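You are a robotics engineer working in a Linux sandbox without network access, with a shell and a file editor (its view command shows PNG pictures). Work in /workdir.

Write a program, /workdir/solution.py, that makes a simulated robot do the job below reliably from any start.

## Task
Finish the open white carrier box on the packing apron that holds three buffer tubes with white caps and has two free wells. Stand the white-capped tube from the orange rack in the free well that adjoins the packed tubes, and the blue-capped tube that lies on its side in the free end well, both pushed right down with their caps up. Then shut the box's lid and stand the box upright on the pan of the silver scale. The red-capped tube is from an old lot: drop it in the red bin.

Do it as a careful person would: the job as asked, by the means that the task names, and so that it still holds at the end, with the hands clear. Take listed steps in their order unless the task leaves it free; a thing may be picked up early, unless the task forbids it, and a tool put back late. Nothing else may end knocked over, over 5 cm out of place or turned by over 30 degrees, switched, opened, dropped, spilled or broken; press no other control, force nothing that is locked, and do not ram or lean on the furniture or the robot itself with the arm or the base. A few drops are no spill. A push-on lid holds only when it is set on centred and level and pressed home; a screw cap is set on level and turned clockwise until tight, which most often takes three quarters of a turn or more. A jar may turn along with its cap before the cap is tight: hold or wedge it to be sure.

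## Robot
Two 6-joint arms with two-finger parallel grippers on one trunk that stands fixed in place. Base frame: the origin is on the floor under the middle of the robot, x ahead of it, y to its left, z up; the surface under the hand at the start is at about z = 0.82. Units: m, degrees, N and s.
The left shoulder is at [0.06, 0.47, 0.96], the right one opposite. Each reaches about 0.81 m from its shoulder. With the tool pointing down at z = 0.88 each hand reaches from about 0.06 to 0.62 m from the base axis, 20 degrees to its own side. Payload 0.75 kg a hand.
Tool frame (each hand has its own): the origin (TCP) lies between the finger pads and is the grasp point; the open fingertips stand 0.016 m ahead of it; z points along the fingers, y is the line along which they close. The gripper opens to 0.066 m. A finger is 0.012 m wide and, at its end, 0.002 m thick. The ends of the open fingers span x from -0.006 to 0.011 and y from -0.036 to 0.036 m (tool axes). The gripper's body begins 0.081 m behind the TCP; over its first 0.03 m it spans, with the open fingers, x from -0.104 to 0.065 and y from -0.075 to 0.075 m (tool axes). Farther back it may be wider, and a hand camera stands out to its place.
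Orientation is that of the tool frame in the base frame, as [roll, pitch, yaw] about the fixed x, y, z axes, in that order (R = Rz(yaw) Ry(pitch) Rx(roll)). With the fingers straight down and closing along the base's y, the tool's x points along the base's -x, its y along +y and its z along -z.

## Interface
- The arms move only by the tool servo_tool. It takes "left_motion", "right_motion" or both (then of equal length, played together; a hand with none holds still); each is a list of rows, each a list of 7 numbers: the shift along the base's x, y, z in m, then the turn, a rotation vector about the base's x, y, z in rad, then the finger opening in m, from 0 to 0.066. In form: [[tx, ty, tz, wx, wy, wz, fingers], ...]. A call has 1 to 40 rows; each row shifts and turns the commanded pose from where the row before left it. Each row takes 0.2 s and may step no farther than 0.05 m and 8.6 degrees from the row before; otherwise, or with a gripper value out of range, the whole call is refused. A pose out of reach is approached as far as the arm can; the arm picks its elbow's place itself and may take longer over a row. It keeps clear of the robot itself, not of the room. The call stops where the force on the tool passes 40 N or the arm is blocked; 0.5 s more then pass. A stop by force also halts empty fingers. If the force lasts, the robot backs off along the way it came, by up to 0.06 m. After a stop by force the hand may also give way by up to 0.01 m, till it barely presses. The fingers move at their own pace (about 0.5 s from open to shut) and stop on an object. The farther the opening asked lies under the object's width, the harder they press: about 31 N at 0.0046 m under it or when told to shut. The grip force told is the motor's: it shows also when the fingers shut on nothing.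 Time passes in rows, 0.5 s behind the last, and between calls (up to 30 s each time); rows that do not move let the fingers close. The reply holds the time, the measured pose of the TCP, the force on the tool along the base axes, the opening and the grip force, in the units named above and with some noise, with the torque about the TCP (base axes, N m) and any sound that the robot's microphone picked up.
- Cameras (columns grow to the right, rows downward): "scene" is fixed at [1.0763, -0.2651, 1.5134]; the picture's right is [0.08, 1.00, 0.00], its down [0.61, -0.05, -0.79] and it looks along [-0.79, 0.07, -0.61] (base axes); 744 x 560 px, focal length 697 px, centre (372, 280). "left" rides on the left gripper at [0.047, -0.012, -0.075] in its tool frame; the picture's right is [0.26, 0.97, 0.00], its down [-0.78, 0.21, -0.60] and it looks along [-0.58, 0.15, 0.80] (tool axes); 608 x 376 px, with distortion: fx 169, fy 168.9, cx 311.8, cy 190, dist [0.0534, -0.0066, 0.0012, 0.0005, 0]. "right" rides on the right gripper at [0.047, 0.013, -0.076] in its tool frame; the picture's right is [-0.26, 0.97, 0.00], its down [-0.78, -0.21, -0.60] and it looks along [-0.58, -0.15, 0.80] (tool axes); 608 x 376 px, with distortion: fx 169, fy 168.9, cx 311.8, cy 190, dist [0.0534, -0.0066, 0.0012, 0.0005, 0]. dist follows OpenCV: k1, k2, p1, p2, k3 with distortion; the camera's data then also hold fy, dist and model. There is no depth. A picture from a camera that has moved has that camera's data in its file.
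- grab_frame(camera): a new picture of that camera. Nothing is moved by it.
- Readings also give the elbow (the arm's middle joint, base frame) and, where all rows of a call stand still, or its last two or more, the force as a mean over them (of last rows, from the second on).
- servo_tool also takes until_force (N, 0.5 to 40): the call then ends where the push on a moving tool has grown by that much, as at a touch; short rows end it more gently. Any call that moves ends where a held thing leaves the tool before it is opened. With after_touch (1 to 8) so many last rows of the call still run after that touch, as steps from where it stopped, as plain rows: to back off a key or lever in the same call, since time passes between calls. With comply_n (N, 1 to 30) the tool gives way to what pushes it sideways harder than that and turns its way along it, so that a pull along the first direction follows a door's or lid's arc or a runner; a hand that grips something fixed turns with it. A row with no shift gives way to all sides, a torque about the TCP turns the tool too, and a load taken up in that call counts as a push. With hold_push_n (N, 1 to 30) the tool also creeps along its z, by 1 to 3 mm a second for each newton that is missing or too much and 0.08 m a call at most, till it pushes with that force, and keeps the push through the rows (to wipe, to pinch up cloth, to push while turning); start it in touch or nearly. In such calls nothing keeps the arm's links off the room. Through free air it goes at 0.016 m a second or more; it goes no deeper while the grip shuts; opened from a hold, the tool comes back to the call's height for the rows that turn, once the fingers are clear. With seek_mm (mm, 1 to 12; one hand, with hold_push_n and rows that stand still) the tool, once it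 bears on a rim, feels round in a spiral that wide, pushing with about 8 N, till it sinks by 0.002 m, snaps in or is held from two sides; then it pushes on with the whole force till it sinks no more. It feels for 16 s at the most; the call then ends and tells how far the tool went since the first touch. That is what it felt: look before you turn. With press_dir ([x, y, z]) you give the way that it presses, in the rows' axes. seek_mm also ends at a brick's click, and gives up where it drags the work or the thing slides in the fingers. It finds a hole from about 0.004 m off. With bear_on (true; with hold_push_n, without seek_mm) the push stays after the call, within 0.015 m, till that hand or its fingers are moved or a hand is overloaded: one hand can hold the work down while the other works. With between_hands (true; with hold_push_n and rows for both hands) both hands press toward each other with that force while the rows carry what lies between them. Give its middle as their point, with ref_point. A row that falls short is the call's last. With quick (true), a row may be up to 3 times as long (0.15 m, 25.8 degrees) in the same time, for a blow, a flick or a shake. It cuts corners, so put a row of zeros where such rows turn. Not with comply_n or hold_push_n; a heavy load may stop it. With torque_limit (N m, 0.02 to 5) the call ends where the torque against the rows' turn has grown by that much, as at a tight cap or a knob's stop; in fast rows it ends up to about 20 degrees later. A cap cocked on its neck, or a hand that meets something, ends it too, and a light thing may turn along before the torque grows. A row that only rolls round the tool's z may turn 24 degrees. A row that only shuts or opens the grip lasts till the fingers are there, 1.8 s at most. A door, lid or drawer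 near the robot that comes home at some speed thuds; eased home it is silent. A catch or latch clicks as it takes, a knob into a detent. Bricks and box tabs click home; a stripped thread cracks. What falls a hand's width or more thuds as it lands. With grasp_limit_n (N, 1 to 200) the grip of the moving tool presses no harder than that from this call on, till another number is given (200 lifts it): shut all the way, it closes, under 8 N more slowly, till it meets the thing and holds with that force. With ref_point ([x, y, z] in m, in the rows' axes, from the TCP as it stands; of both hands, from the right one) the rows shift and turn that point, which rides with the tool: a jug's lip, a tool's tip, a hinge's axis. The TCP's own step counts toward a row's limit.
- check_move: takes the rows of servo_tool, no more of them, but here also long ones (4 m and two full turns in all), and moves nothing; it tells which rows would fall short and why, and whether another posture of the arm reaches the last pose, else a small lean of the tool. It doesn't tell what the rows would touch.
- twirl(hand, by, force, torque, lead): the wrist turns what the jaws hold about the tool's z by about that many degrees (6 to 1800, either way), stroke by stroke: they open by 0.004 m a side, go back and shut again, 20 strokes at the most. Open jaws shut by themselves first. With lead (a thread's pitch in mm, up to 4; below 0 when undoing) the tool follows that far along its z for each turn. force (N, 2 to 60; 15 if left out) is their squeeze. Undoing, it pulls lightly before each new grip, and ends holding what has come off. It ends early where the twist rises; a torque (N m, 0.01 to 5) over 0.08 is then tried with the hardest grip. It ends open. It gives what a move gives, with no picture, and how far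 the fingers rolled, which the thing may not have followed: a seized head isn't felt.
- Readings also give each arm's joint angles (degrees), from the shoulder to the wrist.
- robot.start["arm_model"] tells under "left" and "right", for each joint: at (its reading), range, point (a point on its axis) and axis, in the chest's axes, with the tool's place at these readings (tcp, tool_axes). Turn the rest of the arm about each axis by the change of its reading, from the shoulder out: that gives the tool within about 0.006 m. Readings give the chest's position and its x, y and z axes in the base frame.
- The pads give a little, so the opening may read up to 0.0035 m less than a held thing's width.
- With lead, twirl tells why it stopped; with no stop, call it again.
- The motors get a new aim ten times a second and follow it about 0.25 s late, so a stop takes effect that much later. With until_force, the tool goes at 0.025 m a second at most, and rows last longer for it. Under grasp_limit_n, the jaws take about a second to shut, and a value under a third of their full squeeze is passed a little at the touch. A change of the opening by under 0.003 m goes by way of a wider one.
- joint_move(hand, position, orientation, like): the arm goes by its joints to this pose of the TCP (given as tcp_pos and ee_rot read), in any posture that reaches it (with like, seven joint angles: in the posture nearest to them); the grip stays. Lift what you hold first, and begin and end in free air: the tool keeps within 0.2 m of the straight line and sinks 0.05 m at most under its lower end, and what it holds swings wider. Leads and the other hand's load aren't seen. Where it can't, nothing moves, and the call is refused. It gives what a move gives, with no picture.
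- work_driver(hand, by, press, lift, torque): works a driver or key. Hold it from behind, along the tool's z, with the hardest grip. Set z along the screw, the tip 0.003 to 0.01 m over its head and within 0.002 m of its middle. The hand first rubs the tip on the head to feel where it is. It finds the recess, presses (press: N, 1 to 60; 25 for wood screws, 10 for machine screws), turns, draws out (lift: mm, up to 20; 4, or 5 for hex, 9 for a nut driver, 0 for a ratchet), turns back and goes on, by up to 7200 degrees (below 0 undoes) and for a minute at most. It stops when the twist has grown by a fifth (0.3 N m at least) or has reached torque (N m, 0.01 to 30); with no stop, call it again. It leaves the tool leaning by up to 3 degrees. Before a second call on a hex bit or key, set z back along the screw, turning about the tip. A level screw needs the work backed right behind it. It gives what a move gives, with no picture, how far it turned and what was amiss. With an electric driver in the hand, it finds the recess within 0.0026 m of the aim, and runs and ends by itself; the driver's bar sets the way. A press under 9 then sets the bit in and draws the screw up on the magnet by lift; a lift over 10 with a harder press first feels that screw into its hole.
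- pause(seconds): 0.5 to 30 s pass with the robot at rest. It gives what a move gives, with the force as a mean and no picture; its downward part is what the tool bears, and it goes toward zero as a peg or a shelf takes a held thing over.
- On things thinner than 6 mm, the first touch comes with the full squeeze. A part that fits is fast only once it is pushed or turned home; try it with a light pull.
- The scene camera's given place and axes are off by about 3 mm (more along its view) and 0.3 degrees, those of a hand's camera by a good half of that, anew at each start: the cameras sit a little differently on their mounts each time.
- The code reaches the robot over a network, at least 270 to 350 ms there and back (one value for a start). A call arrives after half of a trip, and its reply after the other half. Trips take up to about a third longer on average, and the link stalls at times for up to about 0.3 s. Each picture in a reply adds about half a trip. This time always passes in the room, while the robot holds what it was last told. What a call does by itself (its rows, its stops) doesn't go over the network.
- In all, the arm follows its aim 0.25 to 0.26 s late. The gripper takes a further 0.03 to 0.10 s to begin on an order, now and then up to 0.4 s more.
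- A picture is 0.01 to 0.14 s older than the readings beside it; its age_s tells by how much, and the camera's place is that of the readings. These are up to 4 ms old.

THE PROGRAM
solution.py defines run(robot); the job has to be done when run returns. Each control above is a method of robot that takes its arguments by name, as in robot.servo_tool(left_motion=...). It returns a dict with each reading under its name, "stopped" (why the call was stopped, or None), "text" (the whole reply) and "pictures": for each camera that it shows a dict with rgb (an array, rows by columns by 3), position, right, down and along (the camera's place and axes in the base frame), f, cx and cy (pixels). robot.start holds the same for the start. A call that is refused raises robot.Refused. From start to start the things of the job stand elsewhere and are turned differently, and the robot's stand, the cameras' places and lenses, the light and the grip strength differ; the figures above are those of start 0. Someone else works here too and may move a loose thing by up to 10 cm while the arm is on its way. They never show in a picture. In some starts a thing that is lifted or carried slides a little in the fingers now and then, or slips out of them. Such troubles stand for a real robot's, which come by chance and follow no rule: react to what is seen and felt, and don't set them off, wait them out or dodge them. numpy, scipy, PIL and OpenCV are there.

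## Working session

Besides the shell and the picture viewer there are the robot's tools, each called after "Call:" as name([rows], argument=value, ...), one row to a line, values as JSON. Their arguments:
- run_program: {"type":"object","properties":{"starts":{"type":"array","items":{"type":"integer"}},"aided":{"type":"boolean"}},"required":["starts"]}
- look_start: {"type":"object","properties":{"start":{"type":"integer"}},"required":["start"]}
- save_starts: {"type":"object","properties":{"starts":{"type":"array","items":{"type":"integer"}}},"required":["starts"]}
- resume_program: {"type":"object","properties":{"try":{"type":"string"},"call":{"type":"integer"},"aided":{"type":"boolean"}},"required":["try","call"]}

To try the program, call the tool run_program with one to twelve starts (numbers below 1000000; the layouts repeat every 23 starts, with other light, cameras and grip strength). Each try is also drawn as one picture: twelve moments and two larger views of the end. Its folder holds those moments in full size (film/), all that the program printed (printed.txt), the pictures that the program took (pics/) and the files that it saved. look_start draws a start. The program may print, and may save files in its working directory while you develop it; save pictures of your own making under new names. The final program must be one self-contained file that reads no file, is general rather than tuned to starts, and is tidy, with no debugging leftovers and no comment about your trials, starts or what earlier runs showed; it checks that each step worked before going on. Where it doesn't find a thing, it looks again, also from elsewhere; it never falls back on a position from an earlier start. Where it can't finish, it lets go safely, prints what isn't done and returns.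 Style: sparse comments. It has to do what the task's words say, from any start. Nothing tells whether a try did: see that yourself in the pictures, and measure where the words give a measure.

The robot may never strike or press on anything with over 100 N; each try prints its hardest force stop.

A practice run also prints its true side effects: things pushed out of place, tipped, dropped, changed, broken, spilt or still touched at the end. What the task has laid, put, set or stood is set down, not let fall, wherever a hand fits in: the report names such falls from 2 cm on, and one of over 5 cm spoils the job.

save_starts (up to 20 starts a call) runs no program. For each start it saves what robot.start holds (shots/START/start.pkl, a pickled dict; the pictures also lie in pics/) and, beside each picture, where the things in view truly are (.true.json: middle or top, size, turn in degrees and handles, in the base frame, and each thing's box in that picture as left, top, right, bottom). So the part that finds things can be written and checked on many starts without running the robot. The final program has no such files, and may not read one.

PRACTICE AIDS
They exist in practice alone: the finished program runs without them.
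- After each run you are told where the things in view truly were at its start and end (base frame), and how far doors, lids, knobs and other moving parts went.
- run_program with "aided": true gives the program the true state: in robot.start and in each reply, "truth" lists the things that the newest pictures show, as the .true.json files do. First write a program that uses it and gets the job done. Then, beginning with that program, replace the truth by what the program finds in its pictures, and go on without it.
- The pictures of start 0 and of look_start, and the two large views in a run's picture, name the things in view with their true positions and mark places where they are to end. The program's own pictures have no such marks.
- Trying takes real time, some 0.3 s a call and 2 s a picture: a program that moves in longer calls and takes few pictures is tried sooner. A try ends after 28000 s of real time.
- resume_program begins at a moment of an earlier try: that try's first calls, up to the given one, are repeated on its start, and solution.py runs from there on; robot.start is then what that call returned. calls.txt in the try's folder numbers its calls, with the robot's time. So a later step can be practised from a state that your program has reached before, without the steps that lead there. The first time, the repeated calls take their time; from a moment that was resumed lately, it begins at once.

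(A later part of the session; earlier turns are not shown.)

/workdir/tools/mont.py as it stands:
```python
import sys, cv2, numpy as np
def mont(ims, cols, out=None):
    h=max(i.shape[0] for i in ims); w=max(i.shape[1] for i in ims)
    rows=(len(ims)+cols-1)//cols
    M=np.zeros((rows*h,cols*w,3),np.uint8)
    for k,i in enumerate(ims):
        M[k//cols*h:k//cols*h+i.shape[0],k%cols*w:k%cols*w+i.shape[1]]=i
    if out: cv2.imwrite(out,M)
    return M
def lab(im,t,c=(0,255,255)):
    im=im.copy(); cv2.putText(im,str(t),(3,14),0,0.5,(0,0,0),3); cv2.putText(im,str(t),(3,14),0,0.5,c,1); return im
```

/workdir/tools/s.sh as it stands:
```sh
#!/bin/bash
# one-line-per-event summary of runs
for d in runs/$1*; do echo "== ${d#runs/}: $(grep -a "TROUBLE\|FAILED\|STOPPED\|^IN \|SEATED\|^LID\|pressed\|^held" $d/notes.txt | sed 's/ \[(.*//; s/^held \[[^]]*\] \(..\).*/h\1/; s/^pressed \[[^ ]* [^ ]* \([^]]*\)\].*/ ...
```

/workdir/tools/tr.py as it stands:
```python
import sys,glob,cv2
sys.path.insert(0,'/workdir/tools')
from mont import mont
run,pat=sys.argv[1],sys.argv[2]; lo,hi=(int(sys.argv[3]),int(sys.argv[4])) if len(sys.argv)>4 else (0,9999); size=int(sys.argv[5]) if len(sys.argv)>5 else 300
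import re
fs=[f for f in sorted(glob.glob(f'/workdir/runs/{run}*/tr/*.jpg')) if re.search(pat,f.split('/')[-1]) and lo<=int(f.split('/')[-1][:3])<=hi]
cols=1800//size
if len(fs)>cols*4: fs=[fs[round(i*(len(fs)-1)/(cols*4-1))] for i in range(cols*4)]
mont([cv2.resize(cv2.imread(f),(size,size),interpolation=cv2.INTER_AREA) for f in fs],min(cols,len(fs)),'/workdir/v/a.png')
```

Call:
run_program(starts=[135,204,120], aided=true)

```text
start 135: the program ran to its end; ended at 691 s after 244 calls; force stops 0; side effects: none; picture: runs/037_start135/film.png
truly, at the start (base frame, m): packed small tube middle [0.636, 0.138, 0.846], turned -90.0 degrees; fourth well of the carrier box in dial pocket 3 top [0.4, 0.315, 0.822], turned -90.0 degrees; loose small tube middle [0.433, 0.177, 0.826], turned 0.0 degrees; last well of the carrier box in dial pocket 3 top [0.4, 0.3, 0.822], turned -90.0 degrees; box lid middle [0.417, 0.33, 0.883], turned to 120.0 degrees (shut 0.0, open 115.0); carrier box middle [0.4, 0.33, 0.845], turned -90.0 degrees; check scale pan top [0.368, 0.07, 0.838], turned -90.0 degrees; red-capped old-lot tube middle [0.53, -0.081, 0.83], turned -101.0 degrees; reject bin middle [0.303, -0.179, 0.855], turned 35.0 degrees; print button middle [0.513, -0.315, 0.9], slid to -0.0 (shut 0.0, open 0.004); label printer plug middle [0.602, -0.477, 0.872], turned -90.0 degrees; label printer cord middle [0.546, -0.422, 0.831]; shipping carton left flap middle [0.462, -0.719, 0.904], turned to 7.0 degrees (shut -90.0, open 60.0); printer lid middle [0.591, -0.285, 0.902], turned to -0.0 degrees (shut 0.0, open 105.0); packed small tube middle [0.4, 0.36, 0.845], turned -90.0 degrees; label printer middle [0.551, -0.285, 0.857], turned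 -90.0 degrees
truly, at the end (base frame, m): fourth well of the carrier box in dial pocket 3 top [0.367, 0.055, 0.84], turned -91.0 degrees; last well of the carrier box in dial pocket 3 top [0.367, 0.04, 0.84], turned -91.0 degrees; box lid middle [0.365, 0.07, 0.889], turned to -0.0 degrees (shut 0.0, open 115.0); carrier box middle [0.368, 0.07, 0.863], turned -91.0 degrees; check scale pan top [0.368, 0.07, 0.838], turned -90.0 degrees; red-capped old-lot tube middle [0.318, -0.211, 0.83], turned 36.0 degrees; reject bin middle [0.303, -0.179, 0.855], turned 35.0 degrees; shipping carton left flap middle [0.462, -0.719, 0.904], turned to 7.0 degrees (shut -90.0, open 60.0); print button middle [0.513, -0.315, 0.9], slid to -0.0 (shut 0.0, open 0.004); shipping carton front flap middle [0.415, -0.797, 0.909], turned to 6.0 degrees (shut -90.0, open 60.0); check button middle [0.546, 0.649, 0.895], slid to -0.0 (shut 0.0, open 0.004); label printer cord middle [0.546, -0.422, 0.831]; label printer plug middle [0.602, -0.477, 0.872], turned -90.0 degrees
truly, parts that move: box lid turns from 0 (shut) to 115 (open) degrees: 120 at the start, -0 to 120.2 on the way, -0 at the end; print button slides from 0 (shut) to 4 (open) mm: -0 at the start, -0 to -0 on the way, -0 at the end; shipping carton left flap turns from -90 (shut) to 60 (open) degrees: 7 at the start, 7 to 7 on the way, 7 at the end; printer lid turns from 0 (shut) to 105 (open) degrees: -0 at the start, -0 to -0 on the way, -0 at the end; box lid turns from 0 (shut) to 115 (open) degrees: 120 at the start, 120 to 120 on the way, 120 at the end; box lid turns from 0 (shut) to 115 (open) degrees: 120 at the start, 120 to 120 on the way, 120 at the end; check scale tare button slides from 0 (shut) to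 2 (open) mm: -0 at the start, -0 to -0 on the way, -0 at the end; top drawer slides from 0 (shut) to 340 (open) mm: 0 at the start, 0 to 0 on the way, 0 at the end

start 204: the program ran to its end; ended at 517 s after 189 calls; force stops 0; side effects: none; picture: runs/037_start204/film.png
truly, at the start (base frame, m): packed small tube middle [0.636, 0.138, 0.846], turned -90.0 degrees; fourth well of the carrier box in dial pocket 3 top [0.4, 0.315, 0.822], turned -90.0 degrees; loose small tube middle [0.433, 0.177, 0.826], turned 0.0 degrees; last well of the carrier box in dial pocket 3 top [0.4, 0.3, 0.822], turned -90.0 degrees; box lid middle [0.417, 0.33, 0.883], turned to 120.0 degrees (shut 0.0, open 115.0); carrier box middle [0.4, 0.33, 0.845], turned -90.0 degrees; check scale pan top [0.368, 0.07, 0.838], turned -90.0 degrees; red-capped old-lot tube middle [0.53, -0.081, 0.83], turned -101.0 degrees; reject bin middle [0.303, -0.179, 0.855], turned 35.0 degrees; print button middle [0.513, -0.315, 0.9], slid to -0.0 (shut 0.0, open 0.004); label printer plug middle [0.602, -0.477, 0.872], turned -90.0 degrees; label printer cord middle [0.546, -0.422, 0.831]; shipping carton left flap middle [0.462, -0.719, 0.904], turned to 7.0 degrees (shut -90.0, open 60.0); printer lid middle [0.591, -0.285, 0.902], turned to -0.0 degrees (shut 0.0, open 105.0); label printer middle [0.551, -0.285, 0.857], turned -90.0 degrees; packed small tube middle [0.4, 0.36, 0.845], turned -90.0 degrees
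truly, at the end (base frame, m): fourth well of the carrier box in dial pocket 3 top [0.369, 0.054, 0.84], turned -90.0 degrees; last well of the carrier box in dial pocket 3 top [0.369, 0.039, 0.84], turned -90.0 degrees; box lid middle [0.367, 0.069, 0.889], turned to -0.0 degrees (shut 0.0, open 115.0); carrier box middle [0.369, 0.069, 0.863], turned -90.0 degrees; check scale pan top [0.368, 0.07, 0.838], turned -90.0 degrees; red-capped old-lot tube middle [0.285, -0.149, 0.83], turned 18.0 degrees; reject bin middle [0.303, -0.179, 0.855], turned 35.0 degrees; shipping carton left flap middle [0.462, -0.719, 0.904], turned to 7.0 degrees (shut -90.0, open 60.0); print button middle [0.513, -0.315, 0.9], slid to -0.0 (shut 0.0, open 0.004); shipping carton front flap middle [0.415, -0.797, 0.909], turned to 6.0 degrees (shut -90.0, open 60.0); label printer cord middle [0.546, -0.422, 0.831]; label printer plug middle [0.602, -0.477, 0.872], turned -90.0 degrees
truly, parts that move: box lid turns from 0 (shut) to 115 (open) degrees: 120 at the start, -0 to 120.1 on the way, -0 at the end; print button slides from 0 (shut) to 4 (open) mm: -0 at the start, -0 to -0 on the way, -0 at the end; shipping carton left flap turns from -90 (shut) to 60 (open) degrees: 7 at the start, 7 to 7 on the way, 7 at the end; printer lid turns from 0 (shut) to 105 (open) degrees: -0 at the start, -0 to -0 on the way, -0 at the end; box lid turns from 0 (shut) to 115 (open) degrees: 120 at the start, 111.8 to 120.1 on the way, 111.8 at the end; box lid turns from 0 (shut) to 115 (open) degrees: 120 at the start, 120 to 120 on the way, 120 at the end; check scale tare button slides from 0 (shut) to 2 (open) mm: -0 at the start, -0 to -0 on the way, -0 at the end; top drawer slides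 from 0 (shut) to 340 (open) mm: 0 at the start, 0 to 0 on the way, 0 at the end

start 120: the program ran to its end; ended at 637 s after 232 calls; force stops 0; side effects: none; picture: runs/037_start120/film.png
truly, at the start (base frame, m): packed small tube middle [0.636, -0.062, 0.846], turned -90.0 degrees; fourth well of the carrier box in dial pocket 3 top [0.4, 0.115, 0.822], turned -90.0 degrees; loose small tube middle [0.433, -0.023, 0.826], turned 0.0 degrees; last well of the carrier box in dial pocket 3 top [0.4, 0.1, 0.822], turned -90.0 degrees; box lid middle [0.417, 0.13, 0.883], turned to 120.0 degrees (shut 0.0, open 115.0); carrier box middle [0.4, 0.13, 0.845], turned -90.0 degrees; check scale pan top [0.368, -0.13, 0.838], turned -90.0 degrees; red-capped old-lot tube middle [0.53, -0.281, 0.83], turned -101.0 degrees; reject bin middle [0.274, -0.382, 0.855], turned 9.0 degrees; packed small tube middle [0.4, 0.13, 0.845], turned -16.0 degrees; packed small tube middle [0.4, 0.145, 0.845], turned -53.0 degrees; packed small tube middle [0.4, 0.16, 0.845], turned -90.0 degrees; check scale tare button middle [0.292, -0.175, 0.839], slid to -0.0 (shut 0.0, open 0.002); check scale middle [0.35, -0.13, 0.829], turned -90.0 degrees; box lid middle [0.567, 0.05, 0.889], turned to 120.0 degrees (shut 0.0, open 115.0); carrier box middle [0.55, 0.05, 0.851], turned -90.0 degrees
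truly, at the end (base frame, m): fourth well of the carrier box in dial pocket 3 top [0.37, -0.146, 0.84], turned -81.0 degrees; last well of the carrier box in dial pocket 3 top [0.372, -0.16, 0.84], turned -81.0 degrees; box lid middle [0.366, -0.131, 0.889], turned to -0.0 degrees (shut 0.0, open 115.0); carrier box middle [0.368, -0.131, 0.863], turned -81.0 degrees; check scale pan top [0.368, -0.13, 0.838], turned -90.0 degrees; red-capped old-lot tube middle [0.274, -0.395, 0.83], turned -165.0 degrees; reject bin middle [0.274, -0.382, 0.855], turned 9.0 degrees; print button middle [0.513, -0.515, 0.9], slid to -0.0 (shut 0.0, open 0.004); check scale tare button middle [0.292, -0.175, 0.839], slid to -0.0 (shut 0.0, open 0.002); printer lid middle [0.591, -0.485, 0.902], turned to -0.0 degrees (shut 0.0, open 105.0); label printer middle [0.551, -0.485, 0.857], turned -90.0 degrees
truly, parts that move: box lid turns from 0 (shut) to 115 (open) degrees: 120 at the start, 120 to 120 on the way, 120 at the end; check scale tare button slides from 0 (shut) to 2 (open) mm: -0 at the start, -0 to -0 on the way, -0 at the end; box lid turns from 0 (shut) to 115 (open) degrees: 120 at the start, 120 to 120 on the way, 120 at the end; check button slides from 0 (shut) to 4 (open) mm: -0 at the start, -0 to -0 on the way, -0 at the end; top drawer slides from 0 (shut) to 340 (open) mm: 0 at the start, 0 to 0 on the way, 0 at the end; print button slides from 0 (shut) to 4 (open) mm: -0 at the start, -0 to -0 on the way, -0 at the end; box lid turns from 0 (shut) to 115 (open) degrees: 120 at the start, -0 to 120.1 on the way, -0 at the end; reset button slides from 0 (shut) to 4 (open) mm: -0 at the start, -0 to -0 on the way, -0 at the end
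```

```bash
cd /workdir; tools/s.sh 037; for d in runs/037*; do echo "== $d"; sed -n '/STEP stand the blue/,/STEP shut/p' $d/notes.txt | awk '/PLAN watch/{w=1} w' | grep -a "^tip\|TROUBLE\|PLAN\|HUNT\|^IN" | sed 's/held \[[^]]*\] \[([^)]*)\]//' | cut -c1-150 | head -32; done
```

```text
== 037_start120: h56;in1;S0.84 tint 0.03 proud 0.5;h75;in2;S0.56 tint 0.42 proud 0.7;LID [0.64 0.27 0.24 0.23];p52.0;LID [0.67 0.57 0.3 ];h87;STOPPED right 187 stopped in row 9 (right hand): the held thing left the tool; the command;TROUBLE Lost('the red-capped tube is not where it was') 187;TROUBLE Lost('the red-capped tube is not where it was') 193;h87;STOPPED right 209 stopped in row 9 (right hand): the held thing left the tool; the command;TROUBLE Lost('the red-capped tube is not where it was') 209;h92;bin204
== 037_start135: h37;in2;S0.82 tint 0.04 proud 0.1;h10;TROUBLE Unreachable('no way to put the blue-capped tube in') 105;h88;TROUBLE Unreachable('no way to put the blue-capped tube in') 125;h68;in1;S0.51 tint 0.46 proud 1.5;LID [0.74 0.34 0.17 0.18];p52.8;LID [0.63 0.54 0.28];h11;bin142
== 037_start204: h36;in2;S0.80 tint 0.04 proud -0.3;h74;in1;S0.45 tint 0.49 proud 1.2;LID [0.78 0.21 0.15 0.14];p53.2;LID [0.69 0.6  0.3 ];h12;bin196
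== runs/037_start120
PLAN watch the box 0.54 ['', -80, 50, -135, 0.16]
tip [-25.1 -1.7 61.7] [-11.6  -8.3]  [([0.399, 0.13, 0.845], 0, -91.0), ([0.416, 0.13, 0.883], 120.1, None)]
tip [1.7 -1.4 59.4] [-7.6 -6. ]  [([0.399, 0.13, 0.845], 0, -91.0), ([0.416, 0.13, 0.883], 120.1, None)]
tip [1.1 0.2 46.0] [-7.6 -6.1]  [([0.399, 0.13, 0.845], 0, -91.0), ([0.416, 0.13, 0.883], 120.1, None)]
tip [0.4 1.6 38.8] [-7.8 -6.6]  [([0.399, 0.13, 0.845], 0, -91.0), ([0.416, 0.13, 0.883], 120.1, None)]
tip [0.6 1.0 36.5] [-7.5 -6. ]  [([0.399, 0.13, 0.845], 0, -91.0), ([0.416, 0.13, 0.883], 120.1, None)]
tip [0.4 4.5 34.6] [-3.8 -0.8]  [([0.398, 0.129, 0.845], 0, -91.0), ([0.415, 0.128, 0.883], 120.1, None)]
tip [-23.9 0.1 61.6] [-5.6 -6.1]  [([0.399, 0.129, 0.845], 0, -91.0), ([0.416, 0.129, 0.883], 120.2, None)]
tip [-0.1 1.5 60.6] [-7.2 -6.4]  [([0.399, 0.129, 0.845], 0, -91.0), ([0.416, 0.129, 0.883], 120.2, None)]
tip [1.0 2.1 46.0] [-7.5 -6.2]  [([0.399, 0.129, 0.845], 0, -91.0), ([0.416, 0.129, 0.883], 120.2, None)]
tip [1.0 0.7 36.6] [-7.2 -6.1]  [([0.399, 0.129, 0.845], 0, -91.0), ([0.416, 0.129, 0.883], 120.2, None)]
tip [0.6 -0.3 26.7] [-2.7  0.1]  [([0.398, 0.129, 0.845], 0, -92.0), ([0.415, 0.128, 0.883], 120.2, None)]
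IN after 2
PLAN look there 0.17 ['left', '', 0.07]
== runs/037_start135
PLAN watch the box 1.57 ['', 80, 37, 180, 0.26]
tip [-25.7 0.4 62.0] [-7.7 -6.4]  [([0.401, 0.327, 0.845], 0, -89.0), ([0.418, 0.327, 0.883], 120.2, None)]
tip [0.4 1.5 60.3] [-8.  -6.4]  [([0.401, 0.327, 0.845], 0, -89.0), ([0.418, 0.327, 0.883], 120.2, None)]
tip [0.4 0.3 45.5] [-7.6 -6.2]  [([0.401, 0.327, 0.845], 0, -89.0), ([0.418, 0.327, 0.883], 120.2, None)]
tip [0.4 0.6 36.9] [-7.5 -6.2]  [([0.401, 0.327, 0.845], 0, -89.0), ([0.418, 0.327, 0.883], 120.2, None)]
tip [-0.3 0.6 29.8] [-3.2  0.4]  [([0.401, 0.326, 0.845], 0, -89.0), ([0.418, 0.326, 0.883], 120.2, None)]
IN after 1
PLAN look there 0.10 ['left', '', 0.07]
== runs/037_start204
PLAN watch the box 1.89 ['', 60, 37, 135, 0.26]
tip [-22.9 2.2 61.2] [-9.5 -7.5]  [([0.399, 0.33, 0.845], 0, -91.0), ([0.416, 0.329, 0.883], 120.1, None)]
tip [-0.0 0.1 61.1] [-6.9 -5.4]  [([0.399, 0.33, 0.845], 0, -91.0), ([0.416, 0.329, 0.883], 120.1, None)]
tip [-0.1 0.5 44.7] [-7.5 -6.3]  [([0.399, 0.33, 0.845], 0, -91.0), ([0.416, 0.329, 0.883], 120.1, None)]
tip [0.4 0.3 36.8] [-7.5 -6.1]  [([0.399, 0.33, 0.845], 0, -91.0), ([0.416, 0.329, 0.883], 120.1, None)]
tip [-0.1 0.6 28.8] [-3.   0.2]  [([0.399, 0.33, 0.845], 0, -91.0), ([0.416, 0.33, 0.883], 120.0, None)]
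IN after 1
PLAN look there 0.09 ['left', '', 0.07]
```

```bash
cd /workdir && sed -n '/STEP stand the blue/,/PLAN watch/p' runs/037_start135/notes.txt | grep -a "TROUBLE\|PLAN\|HUNT\|^held\|gripped" | cut -c1-130; sed -n '/STEP drop/,$p' runs/037_start120/notes.txt | grep -av "see .* \(rack\|scale\|box\)" | cut -c1-170
```

```text
HUNT 84 s blue-capped tube 0.63 (0.436 0.158 -81) | 0.47 (0.436 0.157 -2) | 0.46 (0.435 0.160 -124) | 0.45 (0.434 0.160 88)
PLAN look there 2.04 ['left', '', 0.07]
HUNT 86 l blue-capped tube -0.07 (0.425 0.141 7) | -0.09 (0.439 0.142 100) | -0.10 (0.431 0.144 115) | -0.14 (0.430 0.149 -159)
PLAN look there 1.00 ['left', '', 0.01]
HUNT 88 l blue-capped tube 
PLAN look there 0.41 ['left', '', 0.01]
HUNT 90 l blue-capped tube 0.47 (0.449 0.075 -96) | 0.35 (0.448 0.073 -130) | 0.24 (0.450 0.074 73) | 0.22 (0.453 0.071 10)
PLAN look there 1.98 ['left', '', 0.07]
HUNT 92 l blue-capped tube 0.80 (0.451 0.074 -92) | 0.70 (0.449 0.074 -93) | 0.36 (0.452 0.076 -68) | 0.31 (0.451 0.074 85)
PLAN take the blue-capped tube 6.11 ['left', 'h-92 l15', '']
gripped 0.0089 [15.3 1.3 16.6]
held [16.0 0.0 17.2] 105.00361322074988
PLAN put the blue-capped tube in inf []
TROUBLE Unreachable('no way to put the blue-capped tube in') 105
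PLAN set the blue-capped tube down 5.47 ['', '']
PLAN take the blue-capped tube 5.14 ['right', 'h0 l0', '']
gripped 0.0091 [-10.3 1.3 12.9]
held [-11.0 -0.1 12.7] 88.25489461153502
PLAN put the blue-capped tube in inf []
TROUBLE Unreachable('no way to put the blue-capped tube in') 125
PLAN set the blue-capped tube down 0.72 ['', '']
PLAN take the blue-capped tube 1.78 ['left', 'h0 l20', '']
gripped 0.0115 [3.4 -0.9 13.5]
held [3.9 -0.1 13.5] 68.98760580903624
PLAN put the blue-capped tube in 0.12 [10]
PLAN watch the box 1.57 ['', 80, 37, 180, 0.26]
STEP drop the red-capped tube in the bin 171 469.2
    route l 0 0.012 [0.032 0.095]
HUNT 173 s red-capped tube 0.75 (0.549 -0.297 -19) | 0.71 (0.551 -0.293 -16) | 0.40 (0.551 -0.295 155) | 0.28 (0.548 -0.295 45)
PLAN look there 0.63 ['right', '', 0.07]
    route r 0 0.022 [0.095 0.062]
HUNT 175 r red-capped tube 0.78 (0.549 -0.290 -17) | 0.73 (0.548 -0.290 -19) | 0.67 (0.549 -0.290 -18) | 0.35 (0.550 -0.290 161)
  see 175 r red 0.77/0.77 n88 [-1.4 0.0 0.2 0.1 0.1 0.1]  
PLAN take the red-capped tube 0.22 ['right', 'h0 l0', '']
    route r 0 0.011 [0.045 0.051]
  see 177 r red 0.83/0.83 n88 [-0.3 -0.2 0.2 0.2 -0.0 -0.0]  
  see 179 r red 0.72/0.72 n88 [-0.2 -0.0 0.1 0.2 -0.0 0.0]  
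  see 181 r red 0.66/0.66 n88 [-0.2 -0.0 -0.0 -0.1 0.1 -0.0]  
    miss r [-1.1 -0.1 5.3] 
    miss r [-0.0 0.4 -0.3] 
gripped 0.0106 [-9.5 -1.4 13.5]
  see 186 r red 0.70/0.68 n36 [-0.1 -0.4 0.1 -1.4 -1.2 0.0]  
held [-9.6 -0.2 13.4] 87.2851786591631
PLAN reach the bin 0.22 ['']
    route r 0 0.004 [0.026 0.019]
STOPPED right 187 stopped in row 9 (right hand): the held thing left the tool; the commanded pose is now the measured one 0.0001 [-14.7  -6.2  -2.7] None
TROUBLE Lost('the red-capped tube is not where it was') 187
    route r 0 0.055 [0.095 0.095]
HUNT 189 s red-capped tube 0.63 (0.564 -0.301 -24) | 0.40 (0.568 -0.301 -125) | 0.38 (0.566 -0.302 179) | 0.27 (0.567 -0.302 140)
PLAN look there 0.64 ['right', '', 0.07]
    route r 0 0.023 [0.095 0.063]
HUNT 191 r red-capped tube 0.90 (0.563 -0.295 -23) | 0.35 (0.564 -0.295 162) | 0.34 (0.564 -0.295 3) | 0.33 (0.565 -0.295 107)
  see 191 r red 0.84/0.83 n88 [-2.8 0.1 0.2 0.1 0.1 0.1]  
PLAN take the red-capped tube 0.22 ['right', 'h0 l0', '']
    route r 0 0.011 [0.05  0.051]
  see 193 r red 0.18/0.18 n88 [0.2 -0.9 -1.0 -0.1 0.1 -0.1]  REJECT
TROUBLE Lost('the red-capped tube is not where it was') 193
    route r 0 0.043 [0.067 0.095]
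HUNT 195 s red-capped tube 0.69 (0.535 -0.287 -55) | 0.38 (0.536 -0.285 57) | 0.37 (0.537 -0.285 -15) | 0.37 (0.536 -0.286 155)
PLAN look there 0.63 ['right', '', 0.07]
    route r 0 0.023 [0.095 0.063]
HUNT 197 r red-capped tube 0.79 (0.534 -0.280 -56) | 0.35 (0.536 -0.284 53) | 0.33 (0.537 -0.283 -130) | 0.32 (0.535 -0.281 102)
  see 197 r red 0.75/0.75 n85 [-0.3 0.0 0.0 -0.0 0.0 0.0]  
PLAN take the red-capped tube 0.22 ['right', 'h0 l0', '']
    route r 0 0.011 [0.046 0.051]
  see 199 r red 0.90/0.90 n88 [-0.0 -0.4 0.7 -0.0 0.0 -0.0]  
  see 201 r red 0.81/0.81 n88 [-0.4 -0.3 0.5 -0.2 0.1 0.0]  
  see 203 r red 0.62/0.62 n88 [-0.1 -0.2 0.2 -0.1 0.0 -0.0]  
    miss r [-1.4 -0.2 4.5] 
    miss r [0.4 -0.6 -0.6] 
gripped 0.0104 [-9.9 -2.5 13.9]
  see 208 r red 0.94/0.94 n35 [0.2 -0.0 0.2 0.1 -1.1 -0.0]  
held [-10.1 -0.0 14.0] 87.27645587977194
PLAN reach the bin 0.22 ['']
    route r 0 0.004 [0.024 0.018]
STOPPED right 209 stopped in row 9 (right hand): the held thing left the tool; the commanded pose is now the measured one 0.0 [-15.   -7.1  -3.5] None
TROUBLE Lost('the red-capped tube is not where it was') 209
    route r 0 0.055 [0.095 0.095]
HUNT 211 s red-capped tube 0.56 (0.556 -0.301 -53) | 0.38 (0.555 -0.303 -164) | 0.36 (0.553 -0.303 -61) | 0.26 (0.555 -0.301 -121)
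PLAN look there 0.64 ['right', '', 0.07]
    route r 0 0.024 [0.095 0.064]
HUNT 213 r red-capped tube 1.01 (0.553 -0.297 -57) | 0.42 (0.553 -0.297 129) | 0.37 (0.553 -0.297 -175) | 0.35 (0.554 -0.297 18)
  see 213 r red 0.93/0.93 n85 [-2.3 0.1 0.1 0.1 0.1 0.1]  
PLAN take the red-capped tube 0.22 ['right', 'h0 l0', '']
    route r 0 0.011 [0.049 0.051]
  see 215 r red 0.54/0.54 n88 [0.0 0.1 0.7 -0.1 -0.0 -0.0]  
  see 217 r red 0.61/0.60 n88 [0.0 -0.7 -0.6 0.6 0.1 -0.1]  
  see 219 r red 0.60/0.60 n88 [-0.3 0.0 -0.1 0.4 0.2 0.0]  
    miss r [-0.1 -0.0 4.2] 
    miss r [0.4 -0.2 0.0] 
gripped 0.0089 [16.5 0.5 12.3]
  see 224 r red 0.48/0.47 n27 [-0.6 -0.1 -0.6 0.1 -4.5 0.0] wide 
held [16.0 -0.0 12.9] 92.71695829167298
PLAN reach the bin 0.22 ['']
    route r 0 0.004 [0.028 0.021]
  see 227 r bin 0.79/0.78 n32 [2.4 -1.2 0.9 0.2 -0.2 -0.4]  
  see 227 s bin 0.75/0.75 n65 [-0.1 0.2 0.1 -0.0 -0.0 0.2]  
PLAN reach the bin 0.23 ['']
  see 231 r bin 0.82/0.82 n35 [0.7 0.1 -0.1 0.1 -0.1 -0.3]  
IN BIN 204 4480 0.9580357142857143 0.7666064
    route r 0 0.023 [0.048 0.095]
```

```bash
cd /workdir && for d in runs/037_start135 runs/037_start204; do sed -n '/STEP stand the white/,/STEP stand the blue/p' $d/notes.txt | awk '/PLAN watch/{w=1} w' | grep -a "^tip\|TROUBLE\|^IN\|miss" | cut -c1-170 | head -32; done
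```

```text
tip [-26.2 -0.9 63.2] [-7.9 -5.8] held [4.8 0.2 10.3] [([0.371, 0.312, 0.906], 11, -79.0)] [([0.4, 0.33, 0.845], 0, -90.0), ([0.417, 0.33, 0.883], 120.0, None)]
tip [0.9 -0.2 60.1] [-7.4 -6.3] held [4.9 0.2 10.3] [([0.398, 0.312, 0.903], 11, -79.0)] [([0.4, 0.33, 0.845], 0, -90.0), ([0.417, 0.33, 0.883], 120.0, None)]
tip [-1.1 1.6 44.1] [-6.8 -6.3] held [4.9 0.1 10.1] [([0.396, 0.314, 0.887], 11, -79.0)] [([0.4, 0.33, 0.845], 0, -90.0), ([0.417, 0.33, 0.883], 120.0, None)]
    miss l [1.1 -1.0 4.5] 
    miss l [-0.1 0.6 -0.2] 
    miss l [1.9 -1.4 5.4] 
    miss l [-0.4 0.8 -1.1] 
tip [2.4 -0.9 40.6] [-8.  -5.7] held [4.9 0.1 10.0] [([0.399, 0.312, 0.884], 11, -79.0)] [([0.4, 0.33, 0.845], 0, -90.0), ([0.417, 0.33, 0.883], 120.0, None)]
    miss l [1.8 -1.4 3.6] 
    miss l [-0.6 0.3 -1.1] 
    miss l [0.4 -0.5 1.9] 
    miss l [-0.4 0.3 -1.9] 
tip [0.7 -0.4 38.6] [-7.6 -6.1] held [4.9 0.1 10.0] [([0.398, 0.312, 0.882], 11, -79.0)] [([0.4, 0.33, 0.845], 0, -90.0), ([0.417, 0.33, 0.883], 120.0, None)]
    miss l [0.1 -1.0 1.6] 
    miss l [-0.8 -0.3 -1.6] 
    miss l [1.1 0.2 1.9] 
    miss l [-1.0 0.2 -0.6] 
tip [0.8 0.9 36.8] [-7.6 -6.3] held [5.0 0.1 9.9] [([0.398, 0.314, 0.88], 11, -78.0)] [([0.4, 0.33, 0.845], 0, -90.0), ([0.417, 0.33, 0.883], 120.0, None)]
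tip [1.1 0.9 33.5] [-4.2  0.3] held [5.0 0.1 9.8] [([0.401, 0.313, 0.877], 6, -79.0)] [([0.401, 0.327, 0.846], 1, -90.0), ([0.419, 0.327, 0.883], 120.1, None)]
tip [-23.6 -1.5 62.9] [-8.  -5.7] held [5.0 0.1 9.9] [([0.374, 0.309, 0.905], 11, -78.0)] [([0.4, 0.327, 0.845], 0, -90.0), ([0.417, 0.327, 0.883], 120.1, None)]
tip [0.2 1.5 57.8] [-7.  -6.5] held [4.9 0.1 10.0] [([0.398, 0.311, 0.9], 10, -78.0)] [([0.4, 0.327, 0.845], 0, -90.0), ([0.417, 0.327, 0.883], 120.1, None)]
tip [-1.1 1.1 44.1] [-6.6 -6.4] held [5.0 0.1 9.9] [([0.397, 0.311, 0.887], 10, -78.0)] [([0.4, 0.327, 0.845], 0, -90.0), ([0.417, 0.327, 0.883], 120.1, None)]
    miss l [0.4 -1.1 5.0] 
    miss l [-1.4 1.0 -0.9] 
    miss l [-0.2 -0.0 -0.1] 
tip [0.8 0.5 37.0] [-7.4 -6.1] held [5.0 0.1 9.8] [([0.398, 0.311, 0.88], 11, -77.0)] [([0.4, 0.327, 0.845], 0, -90.0), ([0.417, 0.327, 0.883], 120.1, None)]
tip [0.5 0.7 29.7] [-3.4 -0.2] held [5.0 0.1 9.7] [([0.4, 0.313, 0.873], 5, -78.0)] [([0.4, 0.327, 0.845], 0, -90.0), ([0.417, 0.327, 0.883], 120.1, None)]
IN after 2
tip [-24.8 0.0 61.7] [-7.9 -6.1] held [2.1 0.1 9.5] [([0.372, 0.313, 0.904], 11, -79.0)] [([0.4, 0.33, 0.845], 0, -90.0), ([0.417, 0.33, 0.883], 120.0, None)]
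tip [-0.6 0.9 60.5] [-6.9 -6.1] held [2.2 0.1 9.6] [([0.397, 0.314, 0.903], 10, -79.0)] [([0.4, 0.33, 0.845], 0, -90.0), ([0.417, 0.33, 0.883], 120.0, None)]
tip [2.5 1.0 46.1] [-7.6 -6.3] held [2.2 0.1 9.6] [([0.399, 0.314, 0.889], 11, -79.0)] [([0.4, 0.33, 0.845], 0, -90.0), ([0.417, 0.33, 0.883], 120.0, None)]
    miss l [0.7 1.4 4.0] 
    miss l [-0.6 1.3 1.1] 
    miss l [-0.1 -0.2 0.3] 
tip [0.9 0.3 37.6] [-7.7 -5.9] held [2.3 0.1 9.5] [([0.398, 0.313, 0.88], 11, -79.0)] [([0.4, 0.33, 0.845], 0, -90.0), ([0.417, 0.33, 0.883], 120.0, None)]
tip [1.4 -1.7 34.9] [-4.   0.7] held [2.3 0.1 9.2] [([0.4, 0.314, 0.878], 6, -79.0)] [([0.4, 0.33, 0.845], 0, -90.0), ([0.417, 0.33, 0.883], 120.0, None)]
tip [-25.7 -0.5 64.1] [-8.5 -5.9] held [2.4 0.1 8.9] [([0.372, 0.312, 0.906], 11, -79.0)] [([0.4, 0.33, 0.845], 0, -90.0), ([0.417, 0.33, 0.883], 120.0, None)]
tip [0.4 2.3 56.4] [-6.5 -6.5] held [2.4 0.1 9.2] [([0.398, 0.315, 0.899], 10, -78.0)] [([0.4, 0.33, 0.845], 0, -90.0), ([0.417, 0.33, 0.883], 120.0, None)]
tip [1.3 0.2 44.0] [-7.3 -6.2] held [2.4 0.1 9.2] [([0.399, 0.313, 0.887], 10, -78.0)] [([0.4, 0.33, 0.845], 0, -90.0), ([0.417, 0.33, 0.883], 120.0, None)]
    miss l [-0.1 0.2 3.2] 
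    miss l [0.6 -0.3 -0.3] 
    miss l [1.0 -0.9 3.1] 
    miss l [-0.1 -0.2 -0.2] 
tip [0.5 0.3 36.9] [-7.4 -6.2] held [2.4 0.1 9.1] [([0.398, 0.313, 0.88], 11, -78.0)] [([0.4, 0.33, 0.845], 0, -90.0), ([0.417, 0.33, 0.883], 120.0, None)]
tip [0.7 -0.9 29.4] [-3.3  0. ] held [2.4 0.1 9.1] [([0.4, 0.314, 0.873], 4, -78.0)] [([0.4, 0.329, 0.845], 0, -90.0), ([0.417, 0.329, 0.883], 120.0, None)]
IN after 2
```

```bash
cd /workdir && for d in runs/02[4-9]* runs/03[0-7]*; do [ -f $d/notes.txt ] || continue; awk -v d=${d#runs/} '/PLAN take/{t=$4} /^gripped/{g=$0; getline; n=1} /^held/{print d,t,g,$NF} /held thing left/{print d,"   LEFT",$0}' $d/notes.txt; done | awk '{x=$5; gsub(/\[/,"",x); if ($2=="LEFT" || x<-4 || x>10) print}' | cut -c1-110
```

```text
024_start43 white-capped gripped 0.0112 [4.0 -1.0 10.7] 37.05719056794697
024_start43 white-capped gripped 0.0112 [3.5 0.3 12.5] 69.16406225651396
024_start43 blue-capped gripped 0.0113 [3.2 -0.7 12.9] 73.77721583592059
024_start43 blue-capped gripped 0.0113 [2.1 -0.0 12.7] 80.74089633500536
024_start43 red-capped gripped 0.0097 [-11.0 -3.2 6.3] 58.3920410724165
024_start43 red-capped gripped 0.009 [-12.0 1.0 13.6] 86.81126274800472
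024_start46 white-capped gripped 0.0111 [5.2 0.1 11.0] 57.5537307141774
024_start46 white-capped gripped 0.0111 [2.9 0.3 12.7] 75.80443492502138
024_start46 red-capped gripped 0.0091 [-10.7 -0.6 12.3] 86.57843931293377
024_start46 red-capped gripped 0.0088 [16.5 1.0 11.7] 88.42772553381955
024_start47 white-capped gripped 0.0112 [5.1 0.9 11.0] 46.69565086532501
024_start47 white-capped gripped 0.0114 [2.5 -0.9 12.5] 80.16789740503518
024_start47 blue-capped gripped 0.0115 [2.3 -0.9 11.8] 75.17398965084824
024_start47 blue-capped gripped 0.0113 [2.8 0.8 12.3] 73.54584232437735
024_start47 red-capped gripped 0.0092 [-10.2 -0.8 11.4] 89.30071245251031
024_start47 red-capped gripped 0.0093 [16.7 -0.6 9.1] 73.41819252627832
025_start43 white-capped gripped 0.0111 [3.9 -0.1 11.6] 36.30732000494127
025_start43 red-capped gripped 0.0111 [-2.6 -0.5 22.1] 133.47192305407773
025_start43 red-capped gripped 0.0086 [17.6 -0.5 12.5] 88.03414934656043
025_start46 white-capped gripped 0.0112 [5.1 0.3 11.4] 47.65533729804461
025_start46 blue-capped gripped 0.0115 [3.3 -1.6 12.8] 63.65735201445501
025_start46 blue-capped gripped 0.0111 [3.3 1.7 12.9] 69.18012214049484
025_start46 red-capped gripped 0.0088 [-10.2 -0.6 12.8] 87.5319807630286
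025_start46 red-capped gripped 0.0088 [18.1 1.2 12.0] 87.99088660782965
025_start47 white-capped gripped 0.0116 [3.4 -0.0 11.3] 46.63870086214309
025_start47 white-capped gripped 0.009 [13.0 -0.2 20.1] 118.62507544717043
025_start47 blue-capped gripped 0.0114 [2.6 -0.3 11.8] 74.76467228177358
025_start47 blue-capped gripped 0.0116 [3.6 -0.5 12.1] 80.87175810614848
025_start47 red-capped gripped 0.0092 [-10.2 -0.1 11.7] 87.87220497737958
025_start47 red-capped gripped 0.0089 [16.9 0.9 11.5] 88.34738638828182
025_start48 white-capped gripped 0.0112 [3.2 0.3 10.9] 46.776135758046024
025_start48 red-capped gripped 0.0089 [16.1 1.0 13.5] 88.23585179747955
026_start49 white-capped gripped 0.0113 [3.4 0.4 10.6] 54.977588462381576
026_start49 blue-capped gripped 0.0113 [3.2 -1.0 12.0] 75.11304397902705
026_start50 white-capped gripped 0.0114 [3.9 -1.4 11.1] 55.64845058092055
026_start50 red-capped gripped 0.0093 [-10.5 -0.7 11.3] 89.32924162855946
026_start51 white-capped gripped 0.0115 [4.2 -0.9 10.7] 57.535138690733774
026_start52 white-capped gripped 0.0111 [2.9 0.9 10.5] 55.70546895945241
026_start52 blue-capped gripped 0.0112 [2.1 -1.6 14.1] 73.40179000076273
026_start54 white-capped gripped 0.0114 [2.1 -0.2 11.1] 55.76195087941741
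026_start54 blue-capped gripped 0.0114 [2.4 -2.1 12.5] 75.34869147274989
026_start55 white-capped gripped 0.0113 [4.5 -1.0 10.5] 55.33420460017757
026_start55 blue-capped gripped 0.0115 [2.0 -1.6 12.0] 64.5014926023023
026_start56 white-capped gripped 0.0114 [4.2 0.1 11.1] 55.473579851282665
026_start57 white-capped gripped 0.0112 [2.3 -0.3 10.3] 57.57904598281088
026_start57 blue-capped gripped 0.0111 [2.2 -1.0 13.5] 75.72163150957293
026_start58 white-capped gripped 0.0112 [5.2 0.5 11.0] 57.86965251954895
026_start59 white-capped gripped 0.0112 [4.5 -0.1 11.3] 47.34819464614425
026_start59 blue-capped gripped 0.0113 [2.7 -0.7 12.5] 76.17484892261302
026_start59 red-capped gripped 0.0089 [-10.8 -0.4 12.1] 86.45964747175756
027_start51 white-capped gripped 0.0114 [4.0 -0.1 11.6] 55.47235112066782
027_start51 blue-capped gripped 0.0113 [2.6 -0.9 13.6] 74.32801468951817
028_start51 white-capped gripped 0.0116 [4.5 0.5 11.4] 56.23199017502083
028_start60 white-capped gripped 0.0114 [4.2 -0.1 11.4] 46.78955837124873
028_start60 blue-capped gripped 0.0109 [2.4 -1.3 12.3] 74.10891580424452
028_start60 red-capped gripped 0.0091 [-10.5 -0.2 11.2] 86.66979652058515
028_start61 white-capped gripped 0.0111 [3.9 0.7 10.7] 56.90557224526952
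028_start62 white-capped gripped 0.0112 [4.3 -0.5 11.0] 56.680623964807644
028_start62 blue-capped gripped 0.011 [2.3 -0.9 11.5] 74.54840443038576
028_start63 white-capped gripped 0.0109 [2.9 0.0 10.5] 47.8240940741533
028_start63 red-capped gripped 0.0088 [16.7 0.8 12.9] 96.37504339311828
028_start64 white-capped gripped 0.0115 [2.9 0.5 10.4] 55.42423274988485
028_start64 red-capped gripped 0.0089 [-10.0 -0.5 13.0] 87.02672218223042
028_start65 white-capped gripped 0.0113 [3.9 0.2 10.7] 55.79130627983129
028_start65 blue-capped gripped 0.0113 [2.6 -0.9 13.2] 75.57237942108014
028_start65 red-capped gripped 0.0087 [-10.6 -0.6 12.6] 89.83332540210546
028_start66 white-capped gripped 0.0115 [3.1 -0.5 10.7] 36.55110783222992
028_start66 blue-capped gripped 0.0113 [3.8 -1.6 13.9] 69.0286198738983
028_start66 red-capped gripped 0.0086 [12.1 0.9 20.0] 119.14262164275524
032_start100 white-capped gripped 0.0115 [3.1 0.1 10.9] 47.01405314023316
032_start100 blue-capped gripped 0.0111 [2.8 0.1 12.1] 75.26534538577351
032_start101 white-capped gripped 0.0112 [3.3 -0.4 10.6] 56.28774416319266
032_start102 white-capped gripped 0.0114 [5.3 -0.9 10.8] 55.954671505819654
032_start102 blue-capped gripped 0.011 [2.4 -1.2 12.7] 75.34514922334355
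032_start102 red-capped gripped 0.009 [-11.0 -0.2 11.9] 87.66935460042636
032_start103 white-capped gripped 0.0114 [2.8 0.2 10.1] 56.093967031097584
032_start103 red-capped gripped 0.0099 [-10.6 -0.2 12.8] 88.8707160165656
032_start104 white-capped gripped 0.0112 [4.0 -0.3 11.2] 56.22901364132495
032_start104 blue-capped gripped 0.0114 [2.3 -0.9 12.6] 75.51089134253552
032_start104 red-capped gripped 0.009 [-10.2 -1.5 12.1] 86.95009751044151
032_start105 white-capped gripped 0.011 [4.2 -0.2 12.3] 46.73899558725225
032_start105 blue-capped gripped 0.0112 [2.5 0.5 11.2] 75.54432138503428
032_start105 red-capped gripped 0.0088 [-11.2 -0.7 10.2] 85.76285529021061
032_start106 white-capped gripped 0.0112 [3.6 -0.1 12.0] 47.310263188375295
032_start106 blue-capped gripped 0.0112 [2.2 -0.7 13.0] 76.17315603571579
032_start106 red-capped gripped 0.009 [-10.0 -0.8 12.6] 87.57587875295492
032_start107 white-capped gripped 0.0111 [4.6 -0.6 11.4] 57.60695425749814
032_start108 white-capped gripped 0.0114 [6.0 -0.1 10.8] 55.211537562105946
032_start108 blue-capped gripped 0.0113 [2.5 -2.6 13.5] 75.72351727967606
032_start109 white-capped gripped 0.0112 [4.3 0.6 10.8] 46.96477326416144
032_start109 blue-capped gripped 0.0113 [-0.4 -2.7 12.3] 61.52947530188309
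032_start109 red-capped gripped 0.009 [16.0 -0.4 11.8] 88.7388007842831
034_start112 blue-capped gripped 0.0111 [2.9 -3.2 13.4] 74.25462544799254
034_start112 red-capped gripped 0.0089 [-3.5 -1.6 22.4] 136.38420796385842
034_start135 white-capped gripped 0.0112 [3.3 0.6 10.4] 37.16670752628277
034_start135 blue-capped gripped 0.0112 [3.1 -2.6 13.4] 74.11180242358213
034_start158 white-capped gripped 0.0111 [2.3 0.2 10.8] 36.146762725473515
034_start158 blue-capped gripped 0.0113 [3.3 -0.8 13.0] 68.70093031745975
034_start158 red-capped gripped 0.0086 [12.5 2.7 20.1] 119.94873239224665
035_start120 white-capped gripped 0.0108 [2.6 0.3 10.6] 55.75388876549195
035_start120 red-capped gripped 0.0095 [-10.0 -2.3 13.7] 86.8018557726769
035_start135 white-capped gripped 0.0111 [4.3 0.3 12.2] 37.20621676749139
035_start135 blue-capped gripped 0.0113 [2.7 -2.0 13.1] 74.63600088535928
035_start135 red-capped gripped 0.0089 [12.3 1.3 19.6] 119.70737187882018
035_start181 white-capped gripped 0.0112 [3.8 0.6 10.1] 36.765483848509696
035_start181 blue-capped gripped 0.0113 [2.8 -0.7 13.3] 74.17643675941252
035_start181 red-capped gripped 0.009 [10.8 5.8 19.9] 120.31503522826554
035_start204 white-capped gripped 0.0112 [3.0 -0.1 11.4] 36.33136871075759
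035_start204 blue-capped gripped 0.0112 [3.3 -2.0 12.8] 74.32171643806387
035_start204 red-capped gripped 0.0089 [12.7 2.8 19.1] 120.57348201202232
035_start227 white-capped gripped 0.0114 [2.9 -1.0 11.0] 36.67755840842017
035_start227 blue-capped gripped 0.0116 [3.3 -1.5 14.0] 75.82887634879737
036_start103 white-capped gripped 0.0112 [2.7 -0.0 10.6] 57.508444374080945
036_start103 blue-capped gripped 0.0115 [4.0 0.1 13.4] 64.63068338857363
036_start108 blue-capped gripped 0.0114 [2.5 -2.5 13.1] 76.21714191235908
036_start120 white-capped gripped 0.0114 [3.3 0.1 9.6] 55.44307815877436
036_start120 blue-capped gripped 0.0115 [2.7 -2.7 13.9] 75.98943009473932
036_start135 white-capped gripped 0.0113 [3.0 0.7 11.5] 37.27417846473642
036_start135 blue-capped gripped 0.0114 [3.3 -1.0 13.7] 74.27132258358614
036_start181 white-capped gripped 0.0113 [2.2 -0.3 9.2] 36.26052119378194
036_start227 white-capped gripped 0.0113 [4.1 -0.0 10.7] 37.3151297713106
036_start227 blue-capped gripped 0.0112 [3.0 -1.1 14.0] 74.01173609750231
037_start120 white-capped gripped 0.0112 [4.1 -0.6 10.5] 56.13677407979918
037_start120 blue-capped gripped 0.0113 [2.8 -3.2 14.2] 75.97117146461758
037_start120    LEFT STOPPED right 187 stopped in row 9 (right hand): the held thing left the tool; the comman
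037_start120    LEFT STOPPED right 209 stopped in row 9 (right hand): the held thing left the tool; the comman
037_start120 red-capped gripped 0.0089 [16.5 0.5 12.3] 92.71695829167298
037_start135 white-capped gripped 0.0112 [5.0 1.4 11.8] 37.47181487793739
037_start135 blue-capped gripped 0.0089 [15.3 1.3 16.6] 105.00361322074988
037_start135 blue-capped gripped 0.0091 [-10.3 1.3 12.9] 88.25489461153502
037_start135 blue-capped gripped 0.0115 [3.4 -0.9 13.5] 68.98760580903624
037_start135 red-capped gripped 0.009 [11.7 1.6 19.8] 119.72927412535063
037_start204 white-capped gripped 0.0113 [2.7 0.6 10.7] 36.76695113924176
037_start204 blue-capped gripped 0.0111 [2.6 -0.7 12.5] 74.64449717881378
```

```bash
cd /workdir && python tools/tr.py 037_start120 'red' 181 225 300; ls runs/037_start120/pics | tail -20
```

```text
242_right.json
242_right.png
245_scene.json
245_scene.png
247_right.json
247_right.png
249_right.json
249_right.png
251_right.json
251_right.png
253_right.json
253_right.png
259_right.json
259_right.png
261_right.json
261_right.png
262_scene.json
262_scene.png
266_right.json
266_right.png
```

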